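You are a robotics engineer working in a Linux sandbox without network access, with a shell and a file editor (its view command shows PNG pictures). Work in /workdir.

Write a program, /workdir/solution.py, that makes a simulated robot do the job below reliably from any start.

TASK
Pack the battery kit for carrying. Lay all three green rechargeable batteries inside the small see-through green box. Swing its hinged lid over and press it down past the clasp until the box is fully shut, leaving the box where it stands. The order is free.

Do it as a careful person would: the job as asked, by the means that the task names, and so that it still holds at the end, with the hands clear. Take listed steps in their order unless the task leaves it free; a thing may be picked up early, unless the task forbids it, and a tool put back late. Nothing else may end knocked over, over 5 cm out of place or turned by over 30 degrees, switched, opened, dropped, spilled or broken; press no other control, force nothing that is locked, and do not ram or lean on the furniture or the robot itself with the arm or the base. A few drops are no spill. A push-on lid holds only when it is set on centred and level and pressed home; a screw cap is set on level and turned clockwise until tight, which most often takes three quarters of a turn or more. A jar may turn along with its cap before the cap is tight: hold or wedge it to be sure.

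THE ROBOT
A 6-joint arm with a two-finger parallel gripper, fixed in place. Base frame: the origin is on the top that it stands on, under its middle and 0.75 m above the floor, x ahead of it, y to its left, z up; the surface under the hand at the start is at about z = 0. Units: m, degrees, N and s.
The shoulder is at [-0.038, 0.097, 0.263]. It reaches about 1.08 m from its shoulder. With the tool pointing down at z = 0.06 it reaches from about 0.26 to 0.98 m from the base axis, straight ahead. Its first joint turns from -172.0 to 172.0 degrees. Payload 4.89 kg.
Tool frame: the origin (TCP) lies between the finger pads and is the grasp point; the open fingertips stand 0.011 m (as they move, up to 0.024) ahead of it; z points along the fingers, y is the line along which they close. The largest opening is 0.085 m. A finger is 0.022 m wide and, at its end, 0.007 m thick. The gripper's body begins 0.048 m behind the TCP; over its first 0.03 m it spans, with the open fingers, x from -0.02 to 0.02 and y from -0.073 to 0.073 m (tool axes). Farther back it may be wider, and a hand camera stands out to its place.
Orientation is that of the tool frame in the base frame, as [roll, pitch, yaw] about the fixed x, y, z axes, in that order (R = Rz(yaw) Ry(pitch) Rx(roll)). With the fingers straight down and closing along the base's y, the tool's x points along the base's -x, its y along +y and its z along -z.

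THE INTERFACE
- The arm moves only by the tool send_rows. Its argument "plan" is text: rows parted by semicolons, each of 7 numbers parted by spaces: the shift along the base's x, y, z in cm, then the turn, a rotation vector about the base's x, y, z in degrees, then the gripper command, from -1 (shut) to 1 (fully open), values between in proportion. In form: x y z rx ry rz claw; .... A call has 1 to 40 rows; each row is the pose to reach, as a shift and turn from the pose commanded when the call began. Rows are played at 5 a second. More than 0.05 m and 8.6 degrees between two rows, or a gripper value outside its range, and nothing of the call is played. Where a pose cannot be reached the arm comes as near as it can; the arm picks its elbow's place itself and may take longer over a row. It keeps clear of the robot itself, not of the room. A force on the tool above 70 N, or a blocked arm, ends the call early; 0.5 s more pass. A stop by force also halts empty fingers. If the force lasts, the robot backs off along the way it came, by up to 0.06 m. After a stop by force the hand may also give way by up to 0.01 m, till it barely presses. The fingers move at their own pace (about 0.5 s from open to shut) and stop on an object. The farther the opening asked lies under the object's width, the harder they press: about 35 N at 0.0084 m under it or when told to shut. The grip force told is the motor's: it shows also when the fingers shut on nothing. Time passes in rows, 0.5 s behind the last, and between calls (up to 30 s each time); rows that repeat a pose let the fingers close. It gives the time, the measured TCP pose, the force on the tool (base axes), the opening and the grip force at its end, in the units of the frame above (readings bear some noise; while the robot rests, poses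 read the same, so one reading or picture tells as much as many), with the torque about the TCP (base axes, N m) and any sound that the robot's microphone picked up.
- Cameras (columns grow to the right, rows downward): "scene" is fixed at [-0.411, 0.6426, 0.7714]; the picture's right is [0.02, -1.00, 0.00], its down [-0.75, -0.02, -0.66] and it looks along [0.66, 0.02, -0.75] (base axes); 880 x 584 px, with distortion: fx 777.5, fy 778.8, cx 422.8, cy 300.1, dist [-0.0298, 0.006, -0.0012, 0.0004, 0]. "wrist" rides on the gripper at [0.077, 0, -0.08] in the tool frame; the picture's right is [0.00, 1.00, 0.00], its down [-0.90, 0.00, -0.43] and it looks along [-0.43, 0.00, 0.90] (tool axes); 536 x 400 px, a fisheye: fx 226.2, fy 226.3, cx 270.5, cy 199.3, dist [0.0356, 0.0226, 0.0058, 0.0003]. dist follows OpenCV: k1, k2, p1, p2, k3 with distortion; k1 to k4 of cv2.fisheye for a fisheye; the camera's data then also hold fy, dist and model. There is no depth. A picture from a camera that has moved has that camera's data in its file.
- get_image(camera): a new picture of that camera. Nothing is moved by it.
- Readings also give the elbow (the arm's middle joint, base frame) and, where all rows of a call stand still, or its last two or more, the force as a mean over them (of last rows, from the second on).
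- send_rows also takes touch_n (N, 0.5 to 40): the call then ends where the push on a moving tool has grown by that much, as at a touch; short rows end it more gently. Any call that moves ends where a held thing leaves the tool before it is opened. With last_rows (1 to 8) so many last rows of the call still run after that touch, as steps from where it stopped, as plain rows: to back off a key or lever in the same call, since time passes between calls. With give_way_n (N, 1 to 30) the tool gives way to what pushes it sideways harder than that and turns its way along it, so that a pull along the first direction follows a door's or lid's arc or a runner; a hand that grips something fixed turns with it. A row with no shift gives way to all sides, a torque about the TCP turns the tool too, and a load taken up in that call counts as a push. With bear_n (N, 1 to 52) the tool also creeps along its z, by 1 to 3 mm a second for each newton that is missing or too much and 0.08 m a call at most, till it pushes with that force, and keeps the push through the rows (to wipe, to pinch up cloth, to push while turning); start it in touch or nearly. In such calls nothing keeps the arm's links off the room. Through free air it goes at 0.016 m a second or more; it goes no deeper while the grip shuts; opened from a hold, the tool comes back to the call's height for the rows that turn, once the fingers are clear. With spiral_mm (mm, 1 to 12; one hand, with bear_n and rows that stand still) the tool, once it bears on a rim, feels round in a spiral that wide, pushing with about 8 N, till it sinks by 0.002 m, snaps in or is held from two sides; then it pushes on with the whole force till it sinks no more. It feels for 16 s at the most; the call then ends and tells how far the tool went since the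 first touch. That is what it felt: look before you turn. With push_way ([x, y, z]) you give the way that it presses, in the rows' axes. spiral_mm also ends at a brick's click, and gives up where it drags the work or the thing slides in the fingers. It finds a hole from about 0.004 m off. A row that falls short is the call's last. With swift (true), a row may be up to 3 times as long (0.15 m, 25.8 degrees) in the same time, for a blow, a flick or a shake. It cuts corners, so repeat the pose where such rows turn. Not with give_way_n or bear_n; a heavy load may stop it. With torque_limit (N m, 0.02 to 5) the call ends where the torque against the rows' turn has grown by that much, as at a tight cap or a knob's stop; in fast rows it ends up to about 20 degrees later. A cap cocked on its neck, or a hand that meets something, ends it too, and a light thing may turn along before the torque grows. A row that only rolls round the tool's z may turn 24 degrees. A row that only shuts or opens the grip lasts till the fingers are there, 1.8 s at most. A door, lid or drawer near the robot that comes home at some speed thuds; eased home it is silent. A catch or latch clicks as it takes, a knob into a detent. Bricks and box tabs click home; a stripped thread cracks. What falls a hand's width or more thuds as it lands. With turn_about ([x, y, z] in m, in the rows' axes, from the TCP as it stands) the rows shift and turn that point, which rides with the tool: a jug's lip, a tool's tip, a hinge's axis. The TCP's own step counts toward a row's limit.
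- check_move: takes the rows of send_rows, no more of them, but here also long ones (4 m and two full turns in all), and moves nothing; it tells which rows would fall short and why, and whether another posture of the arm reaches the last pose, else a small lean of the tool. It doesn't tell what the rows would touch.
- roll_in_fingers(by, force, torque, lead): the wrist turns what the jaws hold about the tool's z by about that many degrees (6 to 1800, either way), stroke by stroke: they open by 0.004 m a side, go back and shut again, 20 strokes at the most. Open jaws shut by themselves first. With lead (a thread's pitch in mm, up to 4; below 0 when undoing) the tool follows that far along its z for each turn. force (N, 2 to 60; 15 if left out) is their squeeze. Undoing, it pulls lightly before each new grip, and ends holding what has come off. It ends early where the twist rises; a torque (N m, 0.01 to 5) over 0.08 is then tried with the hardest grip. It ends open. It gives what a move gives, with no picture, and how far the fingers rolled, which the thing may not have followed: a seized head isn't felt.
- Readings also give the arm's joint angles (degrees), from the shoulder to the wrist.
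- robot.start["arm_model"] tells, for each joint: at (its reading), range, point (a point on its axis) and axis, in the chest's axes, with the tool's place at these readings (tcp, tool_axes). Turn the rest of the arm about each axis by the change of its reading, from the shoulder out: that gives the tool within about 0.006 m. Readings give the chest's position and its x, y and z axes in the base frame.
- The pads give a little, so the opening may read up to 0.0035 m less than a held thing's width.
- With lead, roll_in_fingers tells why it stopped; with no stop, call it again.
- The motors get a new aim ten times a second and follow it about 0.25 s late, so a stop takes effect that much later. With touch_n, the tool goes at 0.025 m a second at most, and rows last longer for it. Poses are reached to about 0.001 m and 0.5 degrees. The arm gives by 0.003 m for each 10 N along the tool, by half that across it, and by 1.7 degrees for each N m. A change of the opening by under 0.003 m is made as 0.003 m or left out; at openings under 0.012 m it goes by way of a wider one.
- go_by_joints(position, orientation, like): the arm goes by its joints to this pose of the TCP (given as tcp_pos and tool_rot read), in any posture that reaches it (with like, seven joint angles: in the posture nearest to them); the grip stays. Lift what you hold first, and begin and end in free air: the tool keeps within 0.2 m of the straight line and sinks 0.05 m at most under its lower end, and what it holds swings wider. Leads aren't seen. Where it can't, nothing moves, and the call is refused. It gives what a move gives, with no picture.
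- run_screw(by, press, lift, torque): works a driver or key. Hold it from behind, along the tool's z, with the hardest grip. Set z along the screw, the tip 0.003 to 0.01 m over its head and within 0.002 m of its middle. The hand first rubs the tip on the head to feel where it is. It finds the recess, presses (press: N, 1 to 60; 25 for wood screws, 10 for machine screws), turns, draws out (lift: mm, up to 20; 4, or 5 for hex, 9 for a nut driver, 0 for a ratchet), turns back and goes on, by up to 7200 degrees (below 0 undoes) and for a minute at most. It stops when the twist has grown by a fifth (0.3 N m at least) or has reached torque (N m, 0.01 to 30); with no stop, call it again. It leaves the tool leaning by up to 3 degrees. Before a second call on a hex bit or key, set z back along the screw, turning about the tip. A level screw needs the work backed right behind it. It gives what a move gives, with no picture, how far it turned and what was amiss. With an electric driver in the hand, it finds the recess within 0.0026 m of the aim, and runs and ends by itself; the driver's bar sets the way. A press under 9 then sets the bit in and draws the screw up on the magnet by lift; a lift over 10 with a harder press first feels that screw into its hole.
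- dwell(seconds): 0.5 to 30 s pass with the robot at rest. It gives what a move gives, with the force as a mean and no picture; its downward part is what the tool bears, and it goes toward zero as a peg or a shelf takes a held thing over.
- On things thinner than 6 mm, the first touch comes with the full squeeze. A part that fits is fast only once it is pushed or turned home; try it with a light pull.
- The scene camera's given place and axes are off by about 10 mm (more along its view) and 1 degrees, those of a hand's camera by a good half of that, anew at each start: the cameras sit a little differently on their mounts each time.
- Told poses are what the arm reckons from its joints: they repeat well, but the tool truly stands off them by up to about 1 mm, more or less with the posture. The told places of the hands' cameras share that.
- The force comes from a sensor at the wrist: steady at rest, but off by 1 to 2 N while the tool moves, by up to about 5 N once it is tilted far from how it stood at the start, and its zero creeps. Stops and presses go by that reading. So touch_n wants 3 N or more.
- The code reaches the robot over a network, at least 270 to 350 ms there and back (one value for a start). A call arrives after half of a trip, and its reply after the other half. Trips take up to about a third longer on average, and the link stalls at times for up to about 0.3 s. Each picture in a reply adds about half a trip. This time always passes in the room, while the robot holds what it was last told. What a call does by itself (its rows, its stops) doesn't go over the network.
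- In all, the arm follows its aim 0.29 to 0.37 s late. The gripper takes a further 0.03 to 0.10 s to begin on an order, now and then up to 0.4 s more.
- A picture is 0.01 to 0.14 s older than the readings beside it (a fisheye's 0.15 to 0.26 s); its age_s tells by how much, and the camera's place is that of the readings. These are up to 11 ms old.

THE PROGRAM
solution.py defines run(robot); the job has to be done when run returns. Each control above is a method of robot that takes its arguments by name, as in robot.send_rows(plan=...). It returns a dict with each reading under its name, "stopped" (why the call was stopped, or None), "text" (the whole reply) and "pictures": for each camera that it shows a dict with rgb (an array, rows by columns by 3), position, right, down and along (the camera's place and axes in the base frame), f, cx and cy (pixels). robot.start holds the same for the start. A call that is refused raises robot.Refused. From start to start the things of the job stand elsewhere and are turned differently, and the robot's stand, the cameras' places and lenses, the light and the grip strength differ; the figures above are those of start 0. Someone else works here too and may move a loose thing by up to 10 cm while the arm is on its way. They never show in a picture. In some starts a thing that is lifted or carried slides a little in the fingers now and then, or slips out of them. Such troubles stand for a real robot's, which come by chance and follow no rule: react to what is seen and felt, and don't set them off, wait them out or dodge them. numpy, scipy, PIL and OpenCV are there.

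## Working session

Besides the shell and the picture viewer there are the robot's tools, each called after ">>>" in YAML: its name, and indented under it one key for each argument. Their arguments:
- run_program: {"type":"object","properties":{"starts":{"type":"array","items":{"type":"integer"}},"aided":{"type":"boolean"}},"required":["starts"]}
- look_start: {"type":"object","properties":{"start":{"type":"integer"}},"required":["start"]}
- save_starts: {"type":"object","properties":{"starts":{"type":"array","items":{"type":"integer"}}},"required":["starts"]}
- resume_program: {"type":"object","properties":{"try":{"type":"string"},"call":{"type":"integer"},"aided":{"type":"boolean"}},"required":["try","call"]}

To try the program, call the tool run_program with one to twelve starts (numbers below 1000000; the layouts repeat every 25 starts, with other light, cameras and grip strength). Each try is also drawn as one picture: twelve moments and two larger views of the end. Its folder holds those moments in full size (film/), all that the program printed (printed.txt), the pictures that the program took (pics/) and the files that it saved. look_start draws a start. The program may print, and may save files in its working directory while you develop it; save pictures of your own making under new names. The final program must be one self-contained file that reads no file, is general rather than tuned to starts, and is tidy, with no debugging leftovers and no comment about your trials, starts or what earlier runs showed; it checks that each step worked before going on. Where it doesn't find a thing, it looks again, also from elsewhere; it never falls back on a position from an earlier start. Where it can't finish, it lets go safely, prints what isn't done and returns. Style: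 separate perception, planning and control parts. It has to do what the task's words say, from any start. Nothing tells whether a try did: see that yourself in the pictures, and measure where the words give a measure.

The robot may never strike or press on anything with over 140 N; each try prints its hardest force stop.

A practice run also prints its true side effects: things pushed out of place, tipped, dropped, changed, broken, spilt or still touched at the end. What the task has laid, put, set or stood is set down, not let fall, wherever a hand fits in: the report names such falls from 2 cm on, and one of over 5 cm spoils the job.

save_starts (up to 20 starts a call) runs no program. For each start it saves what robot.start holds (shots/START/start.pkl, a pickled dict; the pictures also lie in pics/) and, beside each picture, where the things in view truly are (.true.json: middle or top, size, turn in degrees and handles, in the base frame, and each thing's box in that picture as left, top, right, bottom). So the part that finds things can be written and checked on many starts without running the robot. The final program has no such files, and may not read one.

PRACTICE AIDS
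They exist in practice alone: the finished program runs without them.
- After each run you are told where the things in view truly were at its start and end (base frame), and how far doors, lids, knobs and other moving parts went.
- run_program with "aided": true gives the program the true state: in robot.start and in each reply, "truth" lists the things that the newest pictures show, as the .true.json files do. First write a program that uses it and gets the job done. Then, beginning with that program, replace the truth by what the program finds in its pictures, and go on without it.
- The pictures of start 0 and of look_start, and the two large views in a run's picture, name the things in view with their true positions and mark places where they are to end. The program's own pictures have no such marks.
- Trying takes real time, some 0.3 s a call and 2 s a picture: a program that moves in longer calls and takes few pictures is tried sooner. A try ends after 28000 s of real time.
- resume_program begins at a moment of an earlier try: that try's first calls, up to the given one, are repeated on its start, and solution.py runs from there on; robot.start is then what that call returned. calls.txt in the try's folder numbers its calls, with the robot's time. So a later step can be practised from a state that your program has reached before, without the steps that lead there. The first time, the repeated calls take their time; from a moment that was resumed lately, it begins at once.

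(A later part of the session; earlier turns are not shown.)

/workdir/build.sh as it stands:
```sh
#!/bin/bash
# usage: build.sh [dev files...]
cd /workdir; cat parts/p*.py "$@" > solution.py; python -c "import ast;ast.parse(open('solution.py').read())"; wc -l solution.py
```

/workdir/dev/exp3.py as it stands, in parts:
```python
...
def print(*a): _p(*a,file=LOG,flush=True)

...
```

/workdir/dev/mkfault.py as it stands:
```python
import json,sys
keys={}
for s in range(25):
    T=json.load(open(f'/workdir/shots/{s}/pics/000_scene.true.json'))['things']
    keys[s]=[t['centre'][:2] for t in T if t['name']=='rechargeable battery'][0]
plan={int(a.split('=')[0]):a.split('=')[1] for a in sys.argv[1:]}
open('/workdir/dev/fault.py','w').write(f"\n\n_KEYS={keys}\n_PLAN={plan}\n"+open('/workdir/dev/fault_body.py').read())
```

>>> run_program:
  starts: [31427,58208,77161,90315,123453,204681,315926,468032,571209,682710,790412,861338]

```text
start 31427: the program ran to its end; ended at 241 s after 138 calls; force stops 0; side effects: none; picture: runs/020_start31427/film.png
truly, at the start (base frame, m): rechargeable battery middle [0.623, -0.454, 0.007], turned 79.0 degrees; green box top [0.586, -0.373, 0.002], turned 135.0 degrees; rechargeable battery middle [0.741, -0.261, 0.007], turned -1.0 degrees; rechargeable battery middle [0.2, -0.315, 0.007], turned -109.0 degrees; green box lid middle [0.545, -0.414, 0.055], turned to 115.0 degrees (shut 0.0, open 115.0); green box middle [0.586, -0.373, 0.011], turned 135.0 degrees
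truly, at the end (base frame, m): rechargeable battery middle [0.559, -0.344, 0.009], turned 45.0 degrees; green box top [0.584, -0.373, 0.002], turned 135.0 degrees; rechargeable battery middle [0.598, -0.387, 0.009], turned -135.0 degrees; rechargeable battery middle [0.577, -0.365, 0.009], turned -137.0 degrees; green box lid middle [0.587, -0.371, 0.028], turned to -0.0 degrees (shut 0.0, open 115.0); green box middle [0.585, -0.372, 0.011], turned 135.0 degrees; test button middle [0.501, -0.076, 0.021], slid to -0.0 (shut 0.0, open 0.003); battery tester middle [0.529, -0.048, 0.016], turned -45.0 degrees; tester spring middle [0.501, -0.04, 0.025], slid to -0.0 (shut 0.0, open 0.003)
truly, parts that move: green box lid turns from 0 (shut) to 115 (open) degrees: 115 at the start, -0 to 115 on the way, -0 at the end; test button slides from 0 (shut) to 3 (open) mm: -0 at the start, -0 to -0 on the way, -0 at the end; tester spring slides from 0 (shut) to 3 (open) mm: -0 at the start, -0 to -0 on the way, -0 at the end; tester needle turns from 0 (shut) to 85 (open) degrees: 0 at the start, 0 to 0 on the way, 0 at the end
Done: the three batteries lie in the box, and its lid is shut.

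start 58208: the program ran to its end; ended at 244 s after 138 calls; force stops 0; side effects: none; picture: runs/020_start58208/film.png
truly, at the start (base frame, m): rechargeable battery middle [0.799, 0.066, 0.007], turned -167.0 degrees; green box top [0.6, 0.103, 0.002], turned -180.0 degrees; rechargeable battery middle [0.463, 0.133, 0.007], turned 125.0 degrees; rechargeable battery middle [0.638, 0.036, 0.007], turned -171.0 degrees; green box lid middle [0.6, 0.045, 0.055], turned to 115.0 degrees (shut 0.0, open 115.0); green box middle [0.6, 0.103, 0.011], turned -180.0 degrees; test button middle [0.33, 0.253, 0.021], slid to -0.0 (shut 0.0, open 0.003); tester spring middle [0.305, 0.279, 0.025], slid to -0.0 (shut 0.0, open 0.003); battery tester middle [0.33, 0.293, 0.016], turned 0.0 degrees; screwdriver middle [0.187, 0.195, 0.008], turned 20.0 degrees
truly, at the end (base frame, m): rechargeable battery middle [0.558, 0.103, 0.009], turned 90.0 degrees; green box top [0.6, 0.103, 0.002], turned -180.0 degrees; rechargeable battery middle [0.589, 0.103, 0.009], turned 92.0 degrees; rechargeable battery middle [0.62, 0.103, 0.009], turned 91.0 degrees; green box lid middle [0.6, 0.106, 0.028], turned to -0.0 degrees (shut 0.0, open 115.0); green box middle [0.6, 0.104, 0.011], turned -180.0 degrees; test button middle [0.33, 0.253, 0.021], slid to -0.0 (shut 0.0, open 0.003); battery tester middle [0.33, 0.293, 0.016], turned 0.0 degrees
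truly, parts that move: green box lid turns from 0 (shut) to 115 (open) degrees: 115 at the start, -0 to 115 on the way, -0 at the end; test button slides from 0 (shut) to 3 (open) mm: -0 at the start, -0 to -0 on the way, -0 at the end; tester spring slides from 0 (shut) to 3 (open) mm: -0 at the start, -0 to -0 on the way, -0 at the end; tester needle turns from 0 (shut) to 85 (open) degrees: 0 at the start, 0 to 0 on the way, 0 at the end; charger switch slides from 0 (shut) to 14 (open) mm: 0 at the start, 0 to 0 on the way, 0 at the end
Done: the three batteries lie in the box, and its lid is shut.

start 77161: the program ran to its end; ended at 206 s after 117 calls; force stops 0; side effects: none; picture: runs/020_start77161/film.png
truly, at the start (base frame, m): rechargeable battery middle [0.556, 0.146, 0.007], turned -157.0 degrees; green box top [0.489, 0.43, 0.002], turned 45.0 degrees; rechargeable battery middle [0.75, 0.442, 0.007], turned 129.0 degrees; rechargeable battery middle [0.731, 0.639, 0.007], turned -80.0 degrees; green box lid middle [0.448, 0.471, 0.055], turned to 115.0 degrees (shut 0.0, open 115.0); tub lid middle [0.611, -0.179, 0.105], turned -135.0 degrees; storage tub middle [0.611, -0.179, 0.052], turned -135.0 degrees; plush puppy middle [0.439, -0.183, 0.018]; artificial plant middle [0.33, -0.07, 0.031], turned -174.0 degrees; light button middle [0.369, -0.273, 0.014], slid to -0.0 (shut 0.0, open 0.003); clear pencil case lid middle [0.516, -0.395, 0.026], turned to -0.0 degrees (shut 0.0, open 115.0); striped plush pig middle [0.306, -0.237, 0.026]; screwdriver middle [0.503, -0.414, 0.01], turned -135.0 degrees; clear pencil case middle [0.518, -0.397, 0.01], turned -136.0 degrees; remote control middle [0.332, -0.291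, 0.012], turned 179.0 degrees
truly, at the end (base frame, m): rechargeable battery middle [0.496, 0.438, 0.009], turned -45.0 degrees; green box top [0.49, 0.43, 0.002], turned 45.0 degrees; rechargeable battery middle [0.519, 0.459, 0.009], turned -46.0 degrees; rechargeable battery middle [0.474, 0.415, 0.009], turned -45.0 degrees; green box lid middle [0.492, 0.428, 0.028], turned to -0.0 degrees (shut 0.0, open 115.0); green box middle [0.49, 0.43, 0.011], turned 45.0 degrees; test button middle [0.786, 0.515, 0.021], slid to -0.0 (shut 0.0, open 0.003); battery tester middle [0.814, 0.487, 0.016], turned -135.0 degrees
truly, parts that move: green box lid turns from 0 (shut) to 115 (open) degrees: 115 at the start, -0 to 115 on the way, -0 at the end; light button slides from 0 (shut) to 3 (open) mm: -0 at the start, -0 to -0 on the way, -0 at the end; clear pencil case lid turns from 0 (shut) to 115 (open) degrees: -0 at the start, -0 to -0 on the way, -0 at the end; test button slides from 0 (shut) to 3 (open) mm: -0 at the start, -0 to -0 on the way, -0 at the end; charger switch slides from 0 (shut) to 14 (open) mm: 0 at the start, 0 to 0 on the way, 0 at the end; tester spring slides from 0 (shut) to 3 (open) mm: -0 at the start, -0 to -0 on the way, -0 at the end; tester needle turns from 0 (shut) to 85 (open) degrees: 0 at the start, 0 to 0 on the way, 0 at the end; front charger spring slides from 0 (shut) to 3 (open) mm: -0 at the start, -0 to -0 on the way, -0 at the end
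Done: the three batteries lie in the box, and its lid is shut.

start 90315: the program ran to its end; ended at 200 s after 119 calls; force stops 0; side effects: none; picture: runs/020_start90315/film.png
truly, at the start (base frame, m): rechargeable battery middle [0.983, 0.059, 0.007], turned -57.0 degrees; green box top [0.6, -0.031, 0.002], turned -180.0 degrees; rechargeable battery middle [0.449, 0.062, 0.007], turned 90.0 degrees; rechargeable battery middle [0.339, 0.031, 0.007], turned -167.0 degrees; green box lid middle [0.6, -0.089, 0.055], turned to 115.0 degrees (shut 0.0, open 115.0); test button middle [0.33, 0.119, 0.021], slid to -0.0 (shut 0.0, open 0.003); battery tester middle [0.33, 0.159, 0.016], turned 0.0 degrees; green box middle [0.6, -0.031, 0.011], turned -180.0 degrees; screwdriver middle [0.187, 0.061, 0.008], turned 20.0 degrees
truly, at the end (base frame, m): rechargeable battery middle [0.558, -0.035, 0.009], turned -87.0 degrees; green box top [0.598, -0.031, 0.002], turned -180.0 degrees; rechargeable battery middle [0.589, -0.032, 0.009], turned -90.0 degrees; rechargeable battery middle [0.618, -0.033, 0.009], turned 91.0 degrees; green box lid middle [0.598, -0.028, 0.028], turned to -0.0 degrees (shut 0.0, open 115.0); green box middle [0.598, -0.031, 0.011], turned -180.0 degrees; test button middle [0.33, 0.119, 0.021], slid to -0.0 (shut 0.0, open 0.003); battery tester middle [0.33, 0.159, 0.016], turned 0.0 degrees
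truly, parts that move: green box lid turns from 0 (shut) to 115 (open) degrees: 115 at the start, -0 to 115 on the way, -0 at the end; test button slides from 0 (shut) to 3 (open) mm: -0 at the start, -0 to -0 on the way, -0 at the end; tester spring slides from 0 (shut) to 3 (open) mm: -0 at the start, -0 to -0 on the way, -0 at the end; tester needle turns from 0 (shut) to 85 (open) degrees: 0 at the start, 0 to 0 on the way, 0 at the end; light button slides from 0 (shut) to 3 (open) mm: -0 at the start, -0 to -0 on the way, -0 at the end; drive stick turns from 0 (shut) to 25 (open) degrees: -0 at the start, -0 to -0 on the way, -0 at the end; charger switch slides from 0 (shut) to 14 (open) mm: 0 at the start, 0 to 0 on the way, 0 at the end; front charger spring slides from 0 (shut) to 3 (open) mm: -0 at the start, -0 to -0 on the way, -0 at the end
Done: the three batteries lie in the box, and its lid is shut.

start 123453: the program ran to its end; ended at 211 s after 118 calls; force stops 0; side effects: none; picture: runs/020_start123453/film.png
truly, at the start (base frame, m): rechargeable battery middle [0.533, -0.054, 0.007], turned -157.0 degrees; green box top [0.667, 0.1, 0.002], turned 0.0 degrees; rechargeable battery middle [0.602, -0.055, 0.007], turned 92.0 degrees; rechargeable battery middle [0.844, -0.062, 0.007], turned -123.0 degrees; green box lid middle [0.667, 0.158, 0.055], turned to 115.0 degrees (shut 0.0, open 115.0); green box middle [0.667, 0.1, 0.011], turned 0.0 degrees; artificial plant middle [0.384, -0.033, 0.031], turned 141.0 degrees
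truly, at the end (base frame, m): rechargeable battery middle [0.709, 0.101, 0.009], turned -90.0 degrees; green box top [0.669, 0.1, 0.002], turned 0.0 degrees; rechargeable battery middle [0.65, 0.101, 0.009], turned -90.0 degrees; rechargeable battery middle [0.68, 0.102, 0.009], turned -89.0 degrees; green box lid middle [0.669, 0.097, 0.028], turned to -0.0 degrees (shut 0.0, open 115.0); green box middle [0.669, 0.1, 0.011], turned 0.0 degrees; test button middle [0.937, -0.05, 0.021], slid to -0.0 (shut 0.0, open 0.003); artificial plant middle [0.384, -0.033, 0.031], turned 141.0 degrees; battery tester middle [0.937, -0.09, 0.016], turned -180.0 degrees; tester spring middle [0.962, -0.076, 0.025], slid to -0.0 (shut 0.0, open 0.003); tester needle middle [0.946, -0.112, 0.02], turned to 0.0 degrees (shut 0.0, open 85.0)
truly, parts that move: green box lid turns from 0 (shut) to 115 (open) degrees: 115 at the start, -0 to 115 on the way, -0 at the end; test button slides from 0 (shut) to 3 (open) mm: -0 at the start, -0 to -0 on the way, -0 at the end; tester spring slides from 0 (shut) to 3 (open) mm: -0 at the start, -0 to -0 on the way, -0 at the end; tester needle turns from 0 (shut) to 85 (open) degrees: 0 at the start, 0 to 0 on the way, 0 at the end; light button slides from 0 (shut) to 3 (open) mm: -0 at the start, -0 to -0 on the way, -0 at the end; drive stick turns from 0 (shut) to 25 (open) degrees: -0 at the start, -0 to -0 on the way, -0 at the end; clear pencil case lid turns from 0 (shut) to 115 (open) degrees: -0 at the start, -0 to -0 on the way, -0 at the end
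Done: the three batteries lie in the box, and its lid is shut.

start 204681: the program ran to its end; ended at 188 s after 115 calls; force stops 0; side effects: none; picture: runs/020_start204681/film.png
truly, at the start (base frame, m): rechargeable battery middle [0.924, -0.048, 0.007], turned 60.0 degrees; green box top [0.727, 0.15, 0.002], turned -180.0 degrees; rechargeable battery middle [0.912, 0.268, 0.007], turned 162.0 degrees; rechargeable battery middle [0.711, -0.023, 0.007], turned -95.0 degrees; green box lid middle [0.727, 0.092, 0.055], turned to 115.0 degrees (shut 0.0, open 115.0); tester spring middle [0.432, 0.326, 0.025], slid to -0.0 (shut 0.0, open 0.003); test button middle [0.457, 0.3, 0.021], slid to -0.0 (shut 0.0, open 0.003); battery tester middle [0.457, 0.34, 0.016], turned 0.0 degrees; screwdriver middle [0.314, 0.242, 0.008], turned 20.0 degrees; charger switch middle [0.156, 0.4, 0.03], slid to 0.0 (shut 0.0, open 0.014); battery charger middle [0.18, 0.43, 0.02], turned 0.0 degrees; front charger spring middle [0.155, 0.426, 0.033], slid to -0.0 (shut 0.0, open 0.003); back charger spring middle [0.155, 0.462, 0.033], slid to -0.0 (shut 0.0, open 0.003); green box middle [0.727, 0.15, 0.011], turned -180.0 degrees
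truly, at the end (base frame, m): rechargeable battery middle [0.687, 0.151, 0.009], turned 90.0 degrees; green box top [0.728, 0.15, 0.002], turned 180.0 degrees; rechargeable battery middle [0.748, 0.15, 0.009], turned 90.0 degrees; rechargeable battery middle [0.717, 0.15, 0.009], turned -90.0 degrees; green box lid middle [0.728, 0.153, 0.028], turned to -0.0 degrees (shut 0.0, open 115.0); green box middle [0.728, 0.151, 0.011], turned 180.0 degrees; test button middle [0.457, 0.3, 0.021], slid to -0.0 (shut 0.0, open 0.003); battery tester middle [0.457, 0.34, 0.016], turned 0.0 degrees; tester spring middle [0.432, 0.326, 0.025], slid to -0.0 (shut 0.0, open 0.003); artificial plant middle [1.066, 0.283, 0.031], turned -39.0 degrees
truly, parts that move: green box lid turns from 0 (shut) to 115 (open) degrees: 115 at the start, -0 to 115 on the way, -0 at the end; tester spring slides from 0 (shut) to 3 (open) mm: -0 at the start, -0 to -0 on the way, -0 at the end; test button slides from 0 (shut) to 3 (open) mm: -0 at the start, -0 to -0 on the way, -0 at the end; charger switch slides from 0 (shut) to 14 (open) mm: 0 at the start, 0 to 0 on the way, 0 at the end; front charger spring slides from 0 (shut) to 3 (open) mm: -0 at the start, -0 to -0 on the way, -0 at the end; back charger spring slides from 0 (shut) to 3 (open) mm: -0 at the start, -0 to -0 on the way, -0 at the end; tester needle turns from 0 (shut) to 85 (open) degrees: 0 at the start, 0 to 0 on the way, 0 at the end; light button slides from 0 (shut) to 3 (open) mm: -0 at the start, -0 to -0 on the way, -0 at the end
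Done: the three batteries lie in the box, and its lid is shut.

start 315926: the program ran to its end; ended at 193 s after 116 calls; force stops 0; side effects: none; picture: runs/020_start315926/film.png
truly, at the start (base frame, m): rechargeable battery middle [0.467, -0.614, 0.007], turned -23.0 degrees; green box top [0.499, -0.35, 0.002], turned 135.0 degrees; rechargeable battery middle [0.572, -0.033, 0.007], turned -38.0 degrees; rechargeable battery middle [0.271, -0.191, 0.007], turned 130.0 degrees; green box lid middle [0.458, -0.391, 0.055], turned to 115.0 degrees (shut 0.0, open 115.0); battery tester middle [0.442, -0.025, 0.016], turned -45.0 degrees; tester spring middle [0.414, -0.017, 0.025], slid to -0.0 (shut 0.0, open 0.003); test button middle [0.414, -0.053, 0.021], slid to -0.0 (shut 0.0, open 0.003); battery charger middle [0.431, 0.177, 0.02], turned -45.0 degrees; back charger spring middle [0.436, 0.218, 0.033], slid to -0.0 (shut 0.0, open 0.003); front charger spring middle [0.41, 0.192, 0.033], slid to -0.0 (shut 0.0, open 0.003); charger switch middle [0.393, 0.173, 0.03], slid to 0.0 (shut 0.0, open 0.014); battery charger plug middle [0.6, 0.374, 0.11], turned -45.0 degrees; battery charger cord middle [0.537, 0.314, 0.016]; screwdriver middle [0.272, 0.008, 0.008], turned -25.0 degrees
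truly, at the end (base frame, m): rechargeable battery middle [0.47, -0.322, 0.009], turned -134.0 degrees; green box top [0.498, -0.35, 0.002], turned 135.0 degrees; rechargeable battery middle [0.512, -0.363, 0.009], turned -135.0 degrees; rechargeable battery middle [0.49, -0.343, 0.009], turned 46.0 degrees; green box lid middle [0.5, -0.347, 0.028], turned to -0.0 degrees (shut 0.0, open 115.0); green box middle [0.498, -0.349, 0.011], turned 135.0 degrees; test button middle [0.414, -0.053, 0.021], slid to -0.0 (shut 0.0, open 0.003); battery tester middle [0.442, -0.025, 0.016], turned -45.0 degrees
truly, parts that move: green box lid turns from 0 (shut) to 115 (open) degrees: 115 at the start, -0 to 115 on the way, -0 at the end; tester spring slides from 0 (shut) to 3 (open) mm: -0 at the start, -0 to -0 on the way, -0 at the end; test button slides from 0 (shut) to 3 (open) mm: -0 at the start, -0 to -0 on the way, -0 at the end; back charger spring slides from 0 (shut) to 3 (open) mm: -0 at the start, -0 to -0 on the way, -0 at the end; front charger spring slides from 0 (shut) to 3 (open) mm: -0 at the start, -0 to -0 on the way, -0 at the end; charger switch slides from 0 (shut) to 14 (open) mm: 0 at the start, 0 to 0 on the way, 0 at the end; tester needle turns from 0 (shut) to 85 (open) degrees: 0 at the start, 0 to 0 on the way, 0 at the end
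Done: the three batteries lie in the box, and its lid is shut.

start 468032: the program ran to its end; ended at 202 s after 118 calls; force stops 0; side effects: none; picture: runs/020_start468032/film.png
truly, at the start (base frame, m): rechargeable battery middle [0.648, -0.431, 0.007], turned -133.0 degrees; green box top [0.489, -0.359, 0.002], turned 135.0 degrees; rechargeable battery middle [0.532, 0.038, 0.007], turned 160.0 degrees; rechargeable battery middle [0.22, -0.244, 0.007], turned 59.0 degrees; green box lid middle [0.449, -0.4, 0.055], turned to 115.0 degrees (shut 0.0, open 115.0); green box middle [0.49, -0.359, 0.011], turned 135.0 degrees
truly, at the end (base frame, m): rechargeable battery middle [0.461, -0.331, 0.009], turned 46.0 degrees; green box top [0.49, -0.36, 0.002], turned 135.0 degrees; rechargeable battery middle [0.481, -0.353, 0.009], turned 45.0 degrees; rechargeable battery middle [0.503, -0.375, 0.009], turned 45.0 degrees; green box lid middle [0.492, -0.357, 0.028], turned to -0.0 degrees (shut 0.0, open 115.0); green box middle [0.49, -0.359, 0.011], turned 135.0 degrees; test button middle [0.404, -0.062, 0.021], slid to -0.0 (shut 0.0, open 0.003); battery tester middle [0.433, -0.034, 0.016], turned -45.0 degrees
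truly, parts that move: green box lid turns from 0 (shut) to 115 (open) degrees: 115 at the start, -0 to 115 on the way, -0 at the end; test button slides from 0 (shut) to 3 (open) mm: -0 at the start, -0 to -0 on the way, -0 at the end; tester spring slides from 0 (shut) to 3 (open) mm: -0 at the start, -0 to -0 on the way, -0 at the end; tester needle turns from 0 (shut) to 85 (open) degrees: 0 at the start, 0 to 0 on the way, 0 at the end; charger switch slides from 0 (shut) to 14 (open) mm: 0 at the start, 0 to 0 on the way, 0 at the end; front charger spring slides from 0 (shut) to 3 (open) mm: -0 at the start, -0 to -0 on the way, -0 at the end; back charger spring slides from 0 (shut) to 3 (open) mm: -0 at the start, -0 to -0 on the way, -0 at the end
Done: the three batteries lie in the box, and its lid is shut.

start 571209: the program ran to its end; ended at 202 s after 118 calls; force stops 0; side effects: none; picture: runs/020_start571209/film.png
truly, at the start (base frame, m): rechargeable battery middle [0.747, -0.582, 0.007], turned -151.0 degrees; green box top [0.557, -0.344, 0.002], turned 135.0 degrees; rechargeable battery middle [0.733, 0.028, 0.007], turned -109.0 degrees; rechargeable battery middle [0.56, -0.181, 0.007], turned -72.0 degrees; green box lid middle [0.516, -0.385, 0.055], turned to 115.0 degrees (shut 0.0, open 115.0); test button middle [0.472, -0.047, 0.021], slid to -0.0 (shut 0.0, open 0.003); battery tester middle [0.5, -0.019, 0.016], turned -45.0 degrees; screwdriver middle [0.329, 0.013, 0.008], turned -25.0 degrees; charger switch middle [0.393, 0.173, 0.03], slid to 0.0 (shut 0.0, open 0.014); green box middle [0.557, -0.344, 0.011], turned 135.0 degrees; battery charger middle [0.431, 0.177, 0.02], turned -45.0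 degrees
truly, at the end (base frame, m): rechargeable battery middle [0.528, -0.317, 0.009], turned 45.0 degrees; green box top [0.557, -0.345, 0.002], turned 135.0 degrees; rechargeable battery middle [0.549, -0.338, 0.009], turned 45.0 degrees; rechargeable battery middle [0.57, -0.36, 0.009], turned -135.0 degrees; green box lid middle [0.559, -0.343, 0.028], turned to -0.0 degrees (shut 0.0, open 115.0); green box middle [0.557, -0.345, 0.011], turned 135.0 degrees; test button middle [0.472, -0.047, 0.021], slid to -0.0 (shut 0.0, open 0.003); battery tester middle [0.5, -0.019, 0.016], turned -45.0 degrees
truly, parts that move: green box lid turns from 0 (shut) to 115 (open) degrees: 115 at the start, -0 to 115 on the way, -0 at the end; test button slides from 0 (shut) to 3 (open) mm: -0 at the start, -0 to -0 on the way, -0 at the end; charger switch slides from 0 (shut) to 14 (open) mm: 0 at the start, 0 to 0 on the way, 0 at the end; tester spring slides from 0 (shut) to 3 (open) mm: -0 at the start, -0 to -0 on the way, -0 at the end; light button slides from 0 (shut) to 3 (open) mm: -0 at the start, -0 to -0 on the way, -0 at the end; tester needle turns from 0 (shut) to 85 (open) degrees: 0 at the start, 0 to 0 on the way, 0 at the end; back charger spring slides from 0 (shut) to 3 (open) mm: -0 at the start, -0 to -0 on the way, -0 at the end; front charger spring slides from 0 (shut) to 3 (open) mm: -0 at the start, -0 to -0 on the way, -0 at the end
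Done: the three batteries lie in the box, and its lid is shut.

start 682710: the program ran to its end; ended at 193 s after 116 calls; force stops 0; side effects: none; picture: runs/020_start682710/film.png
truly, at the start (base frame, m): rechargeable battery middle [0.712, -0.579, 0.007], turned 94.0 degrees; green box top [0.559, -0.289, 0.002], turned 135.0 degrees; rechargeable battery middle [0.634, -0.266, 0.007], turned -35.0 degrees; rechargeable battery middle [0.511, -0.219, 0.007], turned 37.0 degrees; green box lid middle [0.519, -0.33, 0.055], turned to 115.0 degrees (shut 0.0, open 115.0); green box middle [0.56, -0.289, 0.011], turned 135.0 degrees; test button middle [0.474, 0.008, 0.021], slid to -0.0 (shut 0.0, open 0.003); tester spring middle [0.475, 0.044, 0.025], slid to -0.0 (shut 0.0, open 0.003); battery tester middle [0.503, 0.036, 0.016], turned -45.0 degrees
truly, at the end (base frame, m): rechargeable battery middle [0.53, -0.261, 0.009], turned 45.0 degrees; green box top [0.56, -0.289, 0.002], turned 135.0 degrees; rechargeable battery middle [0.572, -0.303, 0.009], turned -135.0 degrees; rechargeable battery middle [0.552, -0.281, 0.009], turned -135.0 degrees; green box lid middle [0.562, -0.287, 0.028], turned to -0.0 degrees (shut 0.0, open 115.0); green box middle [0.56, -0.289, 0.011], turned 135.0 degrees; test button middle [0.474, 0.008, 0.021], slid to -0.0 (shut 0.0, open 0.003); battery tester middle [0.503, 0.036, 0.016], turned -45.0 degrees; tester spring middle [0.475, 0.044, 0.025], slid to -0.0 (shut 0.0, open 0.003)
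truly, parts that move: green box lid turns from 0 (shut) to 115 (open) degrees: 115 at the start, -0 to 115 on the way, -0 at the end; test button slides from 0 (shut) to 3 (open) mm: -0 at the start, -0 to -0 on the way, -0 at the end; tester spring slides from 0 (shut) to 3 (open) mm: -0 at the start, -0 to -0 on the way, -0 at the end; light button slides from 0 (shut) to 3 (open) mm: -0 at the start, -0 to -0 on the way, -0 at the end; charger switch slides from 0 (shut) to 14 (open) mm: 0 at the start, 0 to 0 on the way, 0 at the end; front charger spring slides from 0 (shut) to 3 (open) mm: -0 at the start, -0 to -0 on the way, -0 at the end; back charger spring slides from 0 (shut) to 3 (open) mm: -0 at the start, -0 to -0 on the way, -0 at the end
Done: the three batteries lie in the box, and its lid is shut.

start 790412: the program ran to its end; ended at 189 s after 115 calls; force stops 0; side effects: none; picture: runs/020_start790412/film.png
truly, at the start (base frame, m): rechargeable battery middle [0.487, -0.494, 0.007], turned 62.0 degrees; green box top [0.438, -0.411, 0.002], turned 135.0 degrees; rechargeable battery middle [0.685, -0.433, 0.007], turned -42.0 degrees; rechargeable battery middle [0.236, -0.257, 0.007], turned -70.0 degrees; green box lid middle [0.397, -0.452, 0.055], turned to 115.0 degrees (shut 0.0, open 115.0)
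truly, at the end (base frame, m): rechargeable battery middle [0.408, -0.383, 0.009], turned 45.0 degrees; green box top [0.437, -0.411, 0.002], turned 135.0 degrees; rechargeable battery middle [0.448, -0.425, 0.009], turned -135.0 degrees; rechargeable battery middle [0.428, -0.404, 0.009], turned -135.0 degrees; green box lid middle [0.44, -0.408, 0.028], turned to -0.0 degrees (shut 0.0, open 115.0); green box middle [0.438, -0.41, 0.011], turned 135.0 degrees; test button middle [0.353, -0.114, 0.021], slid to -0.0 (shut 0.0, open 0.003); battery tester middle [0.381, -0.085, 0.016], turned -45.0 degrees; tester spring middle [0.353, -0.077, 0.025], slid to -0.0 (shut 0.0, open 0.003)
truly, parts that move: green box lid turns from 0 (shut) to 115 (open) degrees: 115 at the start, -0 to 115 on the way, -0 at the end; test button slides from 0 (shut) to 3 (open) mm: -0 at the start, -0 to -0 on the way, -0 at the end; tester spring slides from 0 (shut) to 3 (open) mm: -0 at the start, -0 to -0 on the way, -0 at the end; tester needle turns from 0 (shut) to 85 (open) degrees: 0 at the start, 0 to 0 on the way, 0 at the end
Done: the three batteries lie in the box, and its lid is shut.

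start 861338: the program ran to its end; ended at 199 s after 115 calls; force stops 0; side effects: none; picture: runs/020_start861338/film.png
truly, at the start (base frame, m): rechargeable battery middle [0.903, 0.244, 0.007], turned -139.0 degrees; green box top [0.758, 0.15, 0.002], turned -180.0 degrees; rechargeable battery middle [0.722, 0.265, 0.007], turned 135.0 degrees; rechargeable battery middle [0.447, 0.016, 0.007], turned 104.0 degrees; green box lid middle [0.758, 0.092, 0.055], turned to 115.0 degrees (shut 0.0, open 115.0); test button middle [0.488, 0.3, 0.021], slid to -0.0 (shut 0.0, open 0.003); battery tester middle [0.488, 0.34, 0.016], turned 0.0 degrees; green box middle [0.758, 0.15, 0.011], turned -180.0 degrees; screwdriver middle [0.345, 0.242, 0.008], turned 20.0 degrees
truly, at the end (base frame, m): rechargeable battery middle [0.717, 0.151, 0.009], turned 90.0 degrees; green box top [0.758, 0.15, 0.002], turned -180.0 degrees; rechargeable battery middle [0.778, 0.151, 0.009], turned 90.0 degrees; rechargeable battery middle [0.747, 0.15, 0.009], turned 90.0 degrees; green box lid middle [0.758, 0.154, 0.028], turned to -0.0 degrees (shut 0.0, open 115.0); green box middle [0.758, 0.151, 0.011], turned -180.0 degrees; test button middle [0.488, 0.3, 0.021], slid to -0.0 (shut 0.0, open 0.003); battery tester middle [0.488, 0.34, 0.016], turned 0.0 degrees; artificial plant middle [1.066, 0.283, 0.031], turned -39.0 degrees
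truly, parts that move: green box lid turns from 0 (shut) to 115 (open) degrees: 115 at the start, -0 to 115 on the way, -0 at the end; test button slides from 0 (shut) to 3 (open) mm: -0 at the start, -0 to -0 on the way, -0 at the end; tester spring slides from 0 (shut) to 3 (open) mm: -0 at the start, -0 to -0 on the way, -0 at the end; tester needle turns from 0 (shut) to 85 (open) degrees: 0 at the start, 0 to 0 on the way, 0 at the end
Done: the three batteries lie in the box, and its lid is shut.
```

View /workdir/runs/020_start90315/film.png

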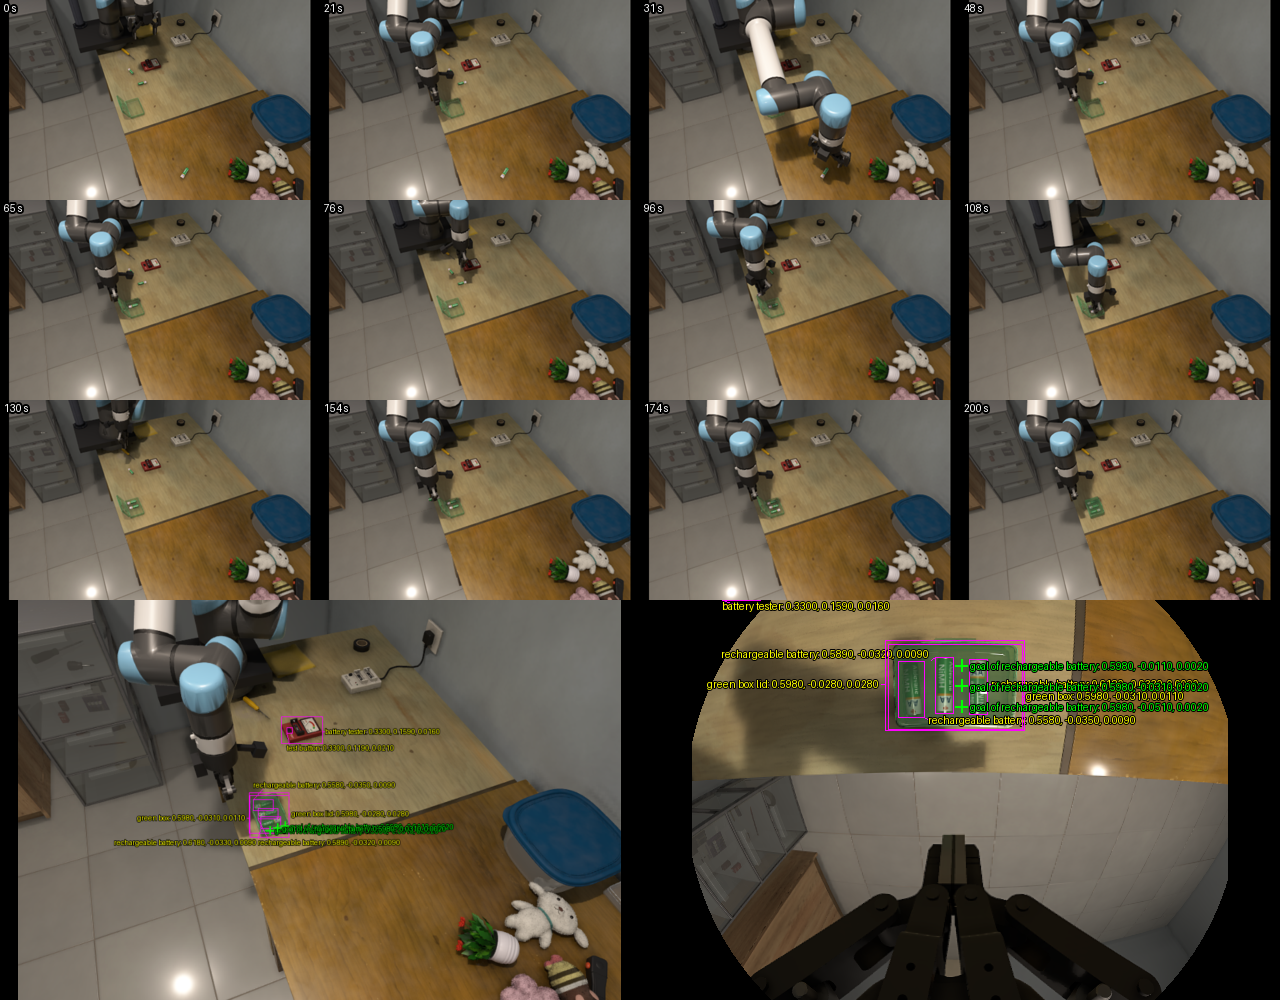

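```bash
cd /workdir && cp solution.py out/final_candidate.py && python dev/mkfault.py 5=dropmid:1 13=droplift:2,bat:30 21=giveup:2 16=boxfetch:1,dropbox:3 && ./build.sh dev/trace.py dev/fault.py
```

```text
1581 solution.py
```

>>> run_program:
  starts: [30,38,46,41]
  aided: true

```text
start 30: the program ran to its end; ended at 232 s after 140 calls; force stops 0; side effects: none; picture: runs/021_start30/film.png
truly, at the start (base frame, m): rechargeable battery middle [0.376, -0.511, 0.007], turned -124.0 degrees; green box top [0.503, -0.345, 0.002], turned 135.0 degrees; rechargeable battery middle [0.549, -0.102, 0.007], turned -109.0 degrees; rechargeable battery middle [0.378, -0.398, 0.007], turned -172.0 degrees; green box lid middle [0.463, -0.386, 0.055], turned to 115.0 degrees (shut 0.0, open 115.0); green box middle [0.504, -0.345, 0.011], turned 135.0 degrees
truly, at the end (base frame, m): rechargeable battery middle [0.517, -0.36, 0.009], turned -135.0 degrees; green box top [0.504, -0.345, 0.002], turned 135.0 degrees; rechargeable battery middle [0.474, -0.317, 0.009], turned 46.0 degrees; rechargeable battery middle [0.497, -0.338, 0.009], turned 45.0 degrees; green box lid middle [0.506, -0.343, 0.028], turned to -0.0 degrees (shut 0.0, open 115.0); green box middle [0.504, -0.345, 0.011], turned 135.0 degrees; test button middle [0.419, -0.048, 0.021], slid to -0.0 (shut 0.0, open 0.003); battery tester middle [0.447, -0.02, 0.016], turned -45.0 degrees; tester needle middle [0.456, 0.002, 0.02], turned to 0.0 degrees (shut 0.0, open 85.0)
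truly, parts that move: green box lid turns from 0 (shut) to 115 (open) degrees: 115 at the start, -0 to 115 on the way, -0 at the end; test button slides from 0 (shut) to 3 (open) mm: -0 at the start, -0 to -0 on the way, -0 at the end; tester spring slides from 0 (shut) to 3 (open) mm: -0 at the start, -0 to -0 on the way, -0 at the end; tester needle turns from 0 (shut) to 85 (open) degrees: 0 at the start, 0 to 0 on the way, 0 at the end; charger switch slides from 0 (shut) to 14 (open) mm: 0 at the start, 0 to 0 on the way, 0 at the end
fault 5 dropmid:1
Trying again: the battery slipped out of the fingers.
Done: the three batteries lie in the box, and its lid is shut.

start 38: the program ran to its end; ended at 261 s after 155 calls; force stops 0; side effects: none; picture: runs/021_start38/film.png
truly, at the start (base frame, m): rechargeable battery middle [0.903, 0.244, 0.007], turned -139.0 degrees; green box top [0.758, 0.15, 0.002], turned -180.0 degrees; rechargeable battery middle [0.722, 0.265, 0.007], turned 135.0 degrees; rechargeable battery middle [0.447, 0.016, 0.007], turned 104.0 degrees; green box lid middle [0.758, 0.092, 0.055], turned to 115.0 degrees (shut 0.0, open 115.0); test button middle [0.488, 0.3, 0.021], slid to -0.0 (shut 0.0, open 0.003); tester spring middle [0.463, 0.326, 0.025], slid to -0.0 (shut 0.0, open 0.003); battery tester middle [0.488, 0.34, 0.016], turned 0.0 degrees; screwdriver middle [0.345, 0.242, 0.008], turned 20.0 degrees; green box middle [0.758, 0.15, 0.011], turned -180.0 degrees
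truly, at the end (base frame, m): rechargeable battery middle [0.748, 0.149, 0.009], turned 90.0 degrees; green box top [0.758, 0.15, 0.002], turned -180.0 degrees; rechargeable battery middle [0.72, 0.149, 0.009], turned 91.0 degrees; rechargeable battery middle [0.778, 0.149, 0.009], turned 90.0 degrees; green box lid middle [0.758, 0.153, 0.028], turned to -0.0 degrees (shut 0.0, open 115.0); green box middle [0.758, 0.151, 0.011], turned -180.0 degrees; test button middle [0.488, 0.3, 0.021], slid to -0.0 (shut 0.0, open 0.003); battery tester middle [0.488, 0.34, 0.016], turned 0.0 degrees; tester spring middle [0.463, 0.326, 0.025], slid to -0.0 (shut 0.0, open 0.003); artificial plant middle [1.066, 0.283, 0.031], turned -39.0 degrees
truly, parts that move: green box lid turns from 0 (shut) to 115 (open) degrees: 115 at the start, -0 to 115 on the way, -0 at the end; test button slides from 0 (shut) to 3 (open) mm: -0 at the start, -0 to -0 on the way, -0 at the end; tester spring slides from 0 (shut) to 3 (open) mm: -0 at the start, -0 to -0 on the way, -0 at the end; tester needle turns from 0 (shut) to 85 (open) degrees: 0 at the start, 0 to 0 on the way, 0 at the end
fault 13 droplift:2
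fault 13 bat:30
Trying again: the fingers did not close on the battery.
Trying again: the battery slipped out of the fingers.
Done: the three batteries lie in the box, and its lid is shut.

start 46: the program ran to its end; ended at 115 s after 68 calls; force stops 0; side effects: none; picture: runs/021_start46/film.png
truly, at the start (base frame, m): rechargeable battery middle [0.786, -0.013, 0.007], turned -40.0 degrees; green box top [0.779, 0.15, 0.002], turned 180.0 degrees; rechargeable battery middle [0.823, 0.315, 0.007], turned 69.0 degrees; rechargeable battery middle [0.515, 0.064, 0.007], turned -140.0 degrees; green box lid middle [0.779, 0.092, 0.055], turned to 115.0 degrees (shut 0.0, open 115.0); green box middle [0.779, 0.15, 0.011], turned 180.0 degrees; test button middle [0.509, 0.3, 0.021], slid to -0.0 (shut 0.0, open 0.003); screwdriver middle [0.366, 0.242, 0.008], turned 20.0 degrees
truly, at the end (base frame, m): rechargeable battery middle [0.689, 0.004, 0.007], turned -90.0 degrees; green box top [0.779, 0.15, 0.002], turned -180.0 degrees; rechargeable battery middle [0.761, 0.151, 0.009], turned -90.0 degrees; rechargeable battery middle [0.515, 0.064, 0.007], turned -140.0 degrees; green box lid middle [0.779, 0.092, 0.055], turned to 115.0 degrees (shut 0.0, open 115.0); green box middle [0.779, 0.15, 0.011], turned -180.0 degrees; test button middle [0.509, 0.3, 0.021], slid to -0.0 (shut 0.0, open 0.003); battery tester middle [0.509, 0.34, 0.016], turned 0.0 degrees; screwdriver middle [0.366, 0.242, 0.008], turned 20.0 degrees
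truly, parts that move: green box lid turns from 0 (shut) to 115 (open) degrees: 115 at the start, 115 to 115 on the way, 115 at the end; test button slides from 0 (shut) to 3 (open) mm: -0 at the start, -0 to -0 on the way, -0 at the end; tester spring slides from 0 (shut) to 3 (open) mm: -0 at the start, -0 to -0 on the way, -0 at the end; tester needle turns from 0 (shut) to 85 (open) degrees: 0 at the start, 0 to 0 on the way, 0 at the end
fault 21 giveup:2
Not done: test. 1 of 3 batteries lie in the box, and its lid is not shut.

start 41: the program ran to its end; ended at 230 s after 145 calls; force stops 0; side effects: none; picture: runs/021_start41/film.png
truly, at the start (base frame, m): rechargeable battery middle [0.492, -0.601, 0.007], turned -43.0 degrees; green box top [0.407, -0.441, 0.002], turned 135.0 degrees; rechargeable battery middle [0.455, -0.204, 0.007], turned 13.0 degrees; rechargeable battery middle [0.375, -0.212, 0.007], turned 156.0 degrees; green box lid middle [0.367, -0.482, 0.055], turned to 115.0 degrees (shut 0.0, open 115.0); test button middle [0.323, -0.143, 0.021], slid to -0.0 (shut 0.0, open 0.003); battery tester middle [0.351, -0.115, 0.016], turned -45.0 degrees; green box middle [0.408, -0.441, 0.011], turned 135.0 degrees
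truly, at the end (base frame, m): rechargeable battery middle [0.376, -0.414, 0.009], turned -134.0 degrees; green box top [0.408, -0.441, 0.002], turned 135.0 degrees; rechargeable battery middle [0.421, -0.456, 0.009], turned -135.0 degrees; rechargeable battery middle [0.399, -0.435, 0.009], turned 45.0 degrees; green box lid middle [0.41, -0.439, 0.028], turned to -0.0 degrees (shut 0.0, open 115.0); green box middle [0.408, -0.441, 0.011], turned 135.0 degrees; battery tester middle [0.351, -0.115, 0.016], turned -45.0 degrees
truly, parts that move: green box lid turns from 0 (shut) to 115 (open) degrees: 115 at the start, -0 to 115 on the way, -0 at the end; test button slides from 0 (shut) to 3 (open) mm: -0 at the start, -0 to -0 on the way, -0 at the end; tester spring slides from 0 (shut) to 3 (open) mm: -0 at the start, -0 to -0 on the way, -0 at the end; tester needle turns from 0 (shut) to 85 (open) degrees: 0 at the start, 0 to 0 on the way, 0 at the end; charger switch slides from 0 (shut) to 14 (open) mm: 0 at the start, 0 to 0 on the way, 0 at the end; front charger spring slides from 0 (shut) to 3 (open) mm: -0 at the start, -0 to -0 on the way, -0 at the end; back charger spring slides from 0 (shut) to 3 (open) mm: -0 at the start, -0 to -0 on the way, -0 at the end
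fault 16 boxfetch:1
fault 16 dropbox:3
Trying again: the battery slipped out of the fingers.
Done: the three batteries lie in the box, and its lid is shut.
```

```bash
cd /workdir && ./build.sh && cmp solution.py out/final_candidate.py && echo same && python -c "print([n%25 for n in [40150,136629,259380,347764,412291,503867,618443,709294,825670,917547,954123,998849]])"
```

```text
1471 solution.py
same
[0, 4, 5, 14, 16, 17, 18, 19, 20, 22, 23, 24]
```

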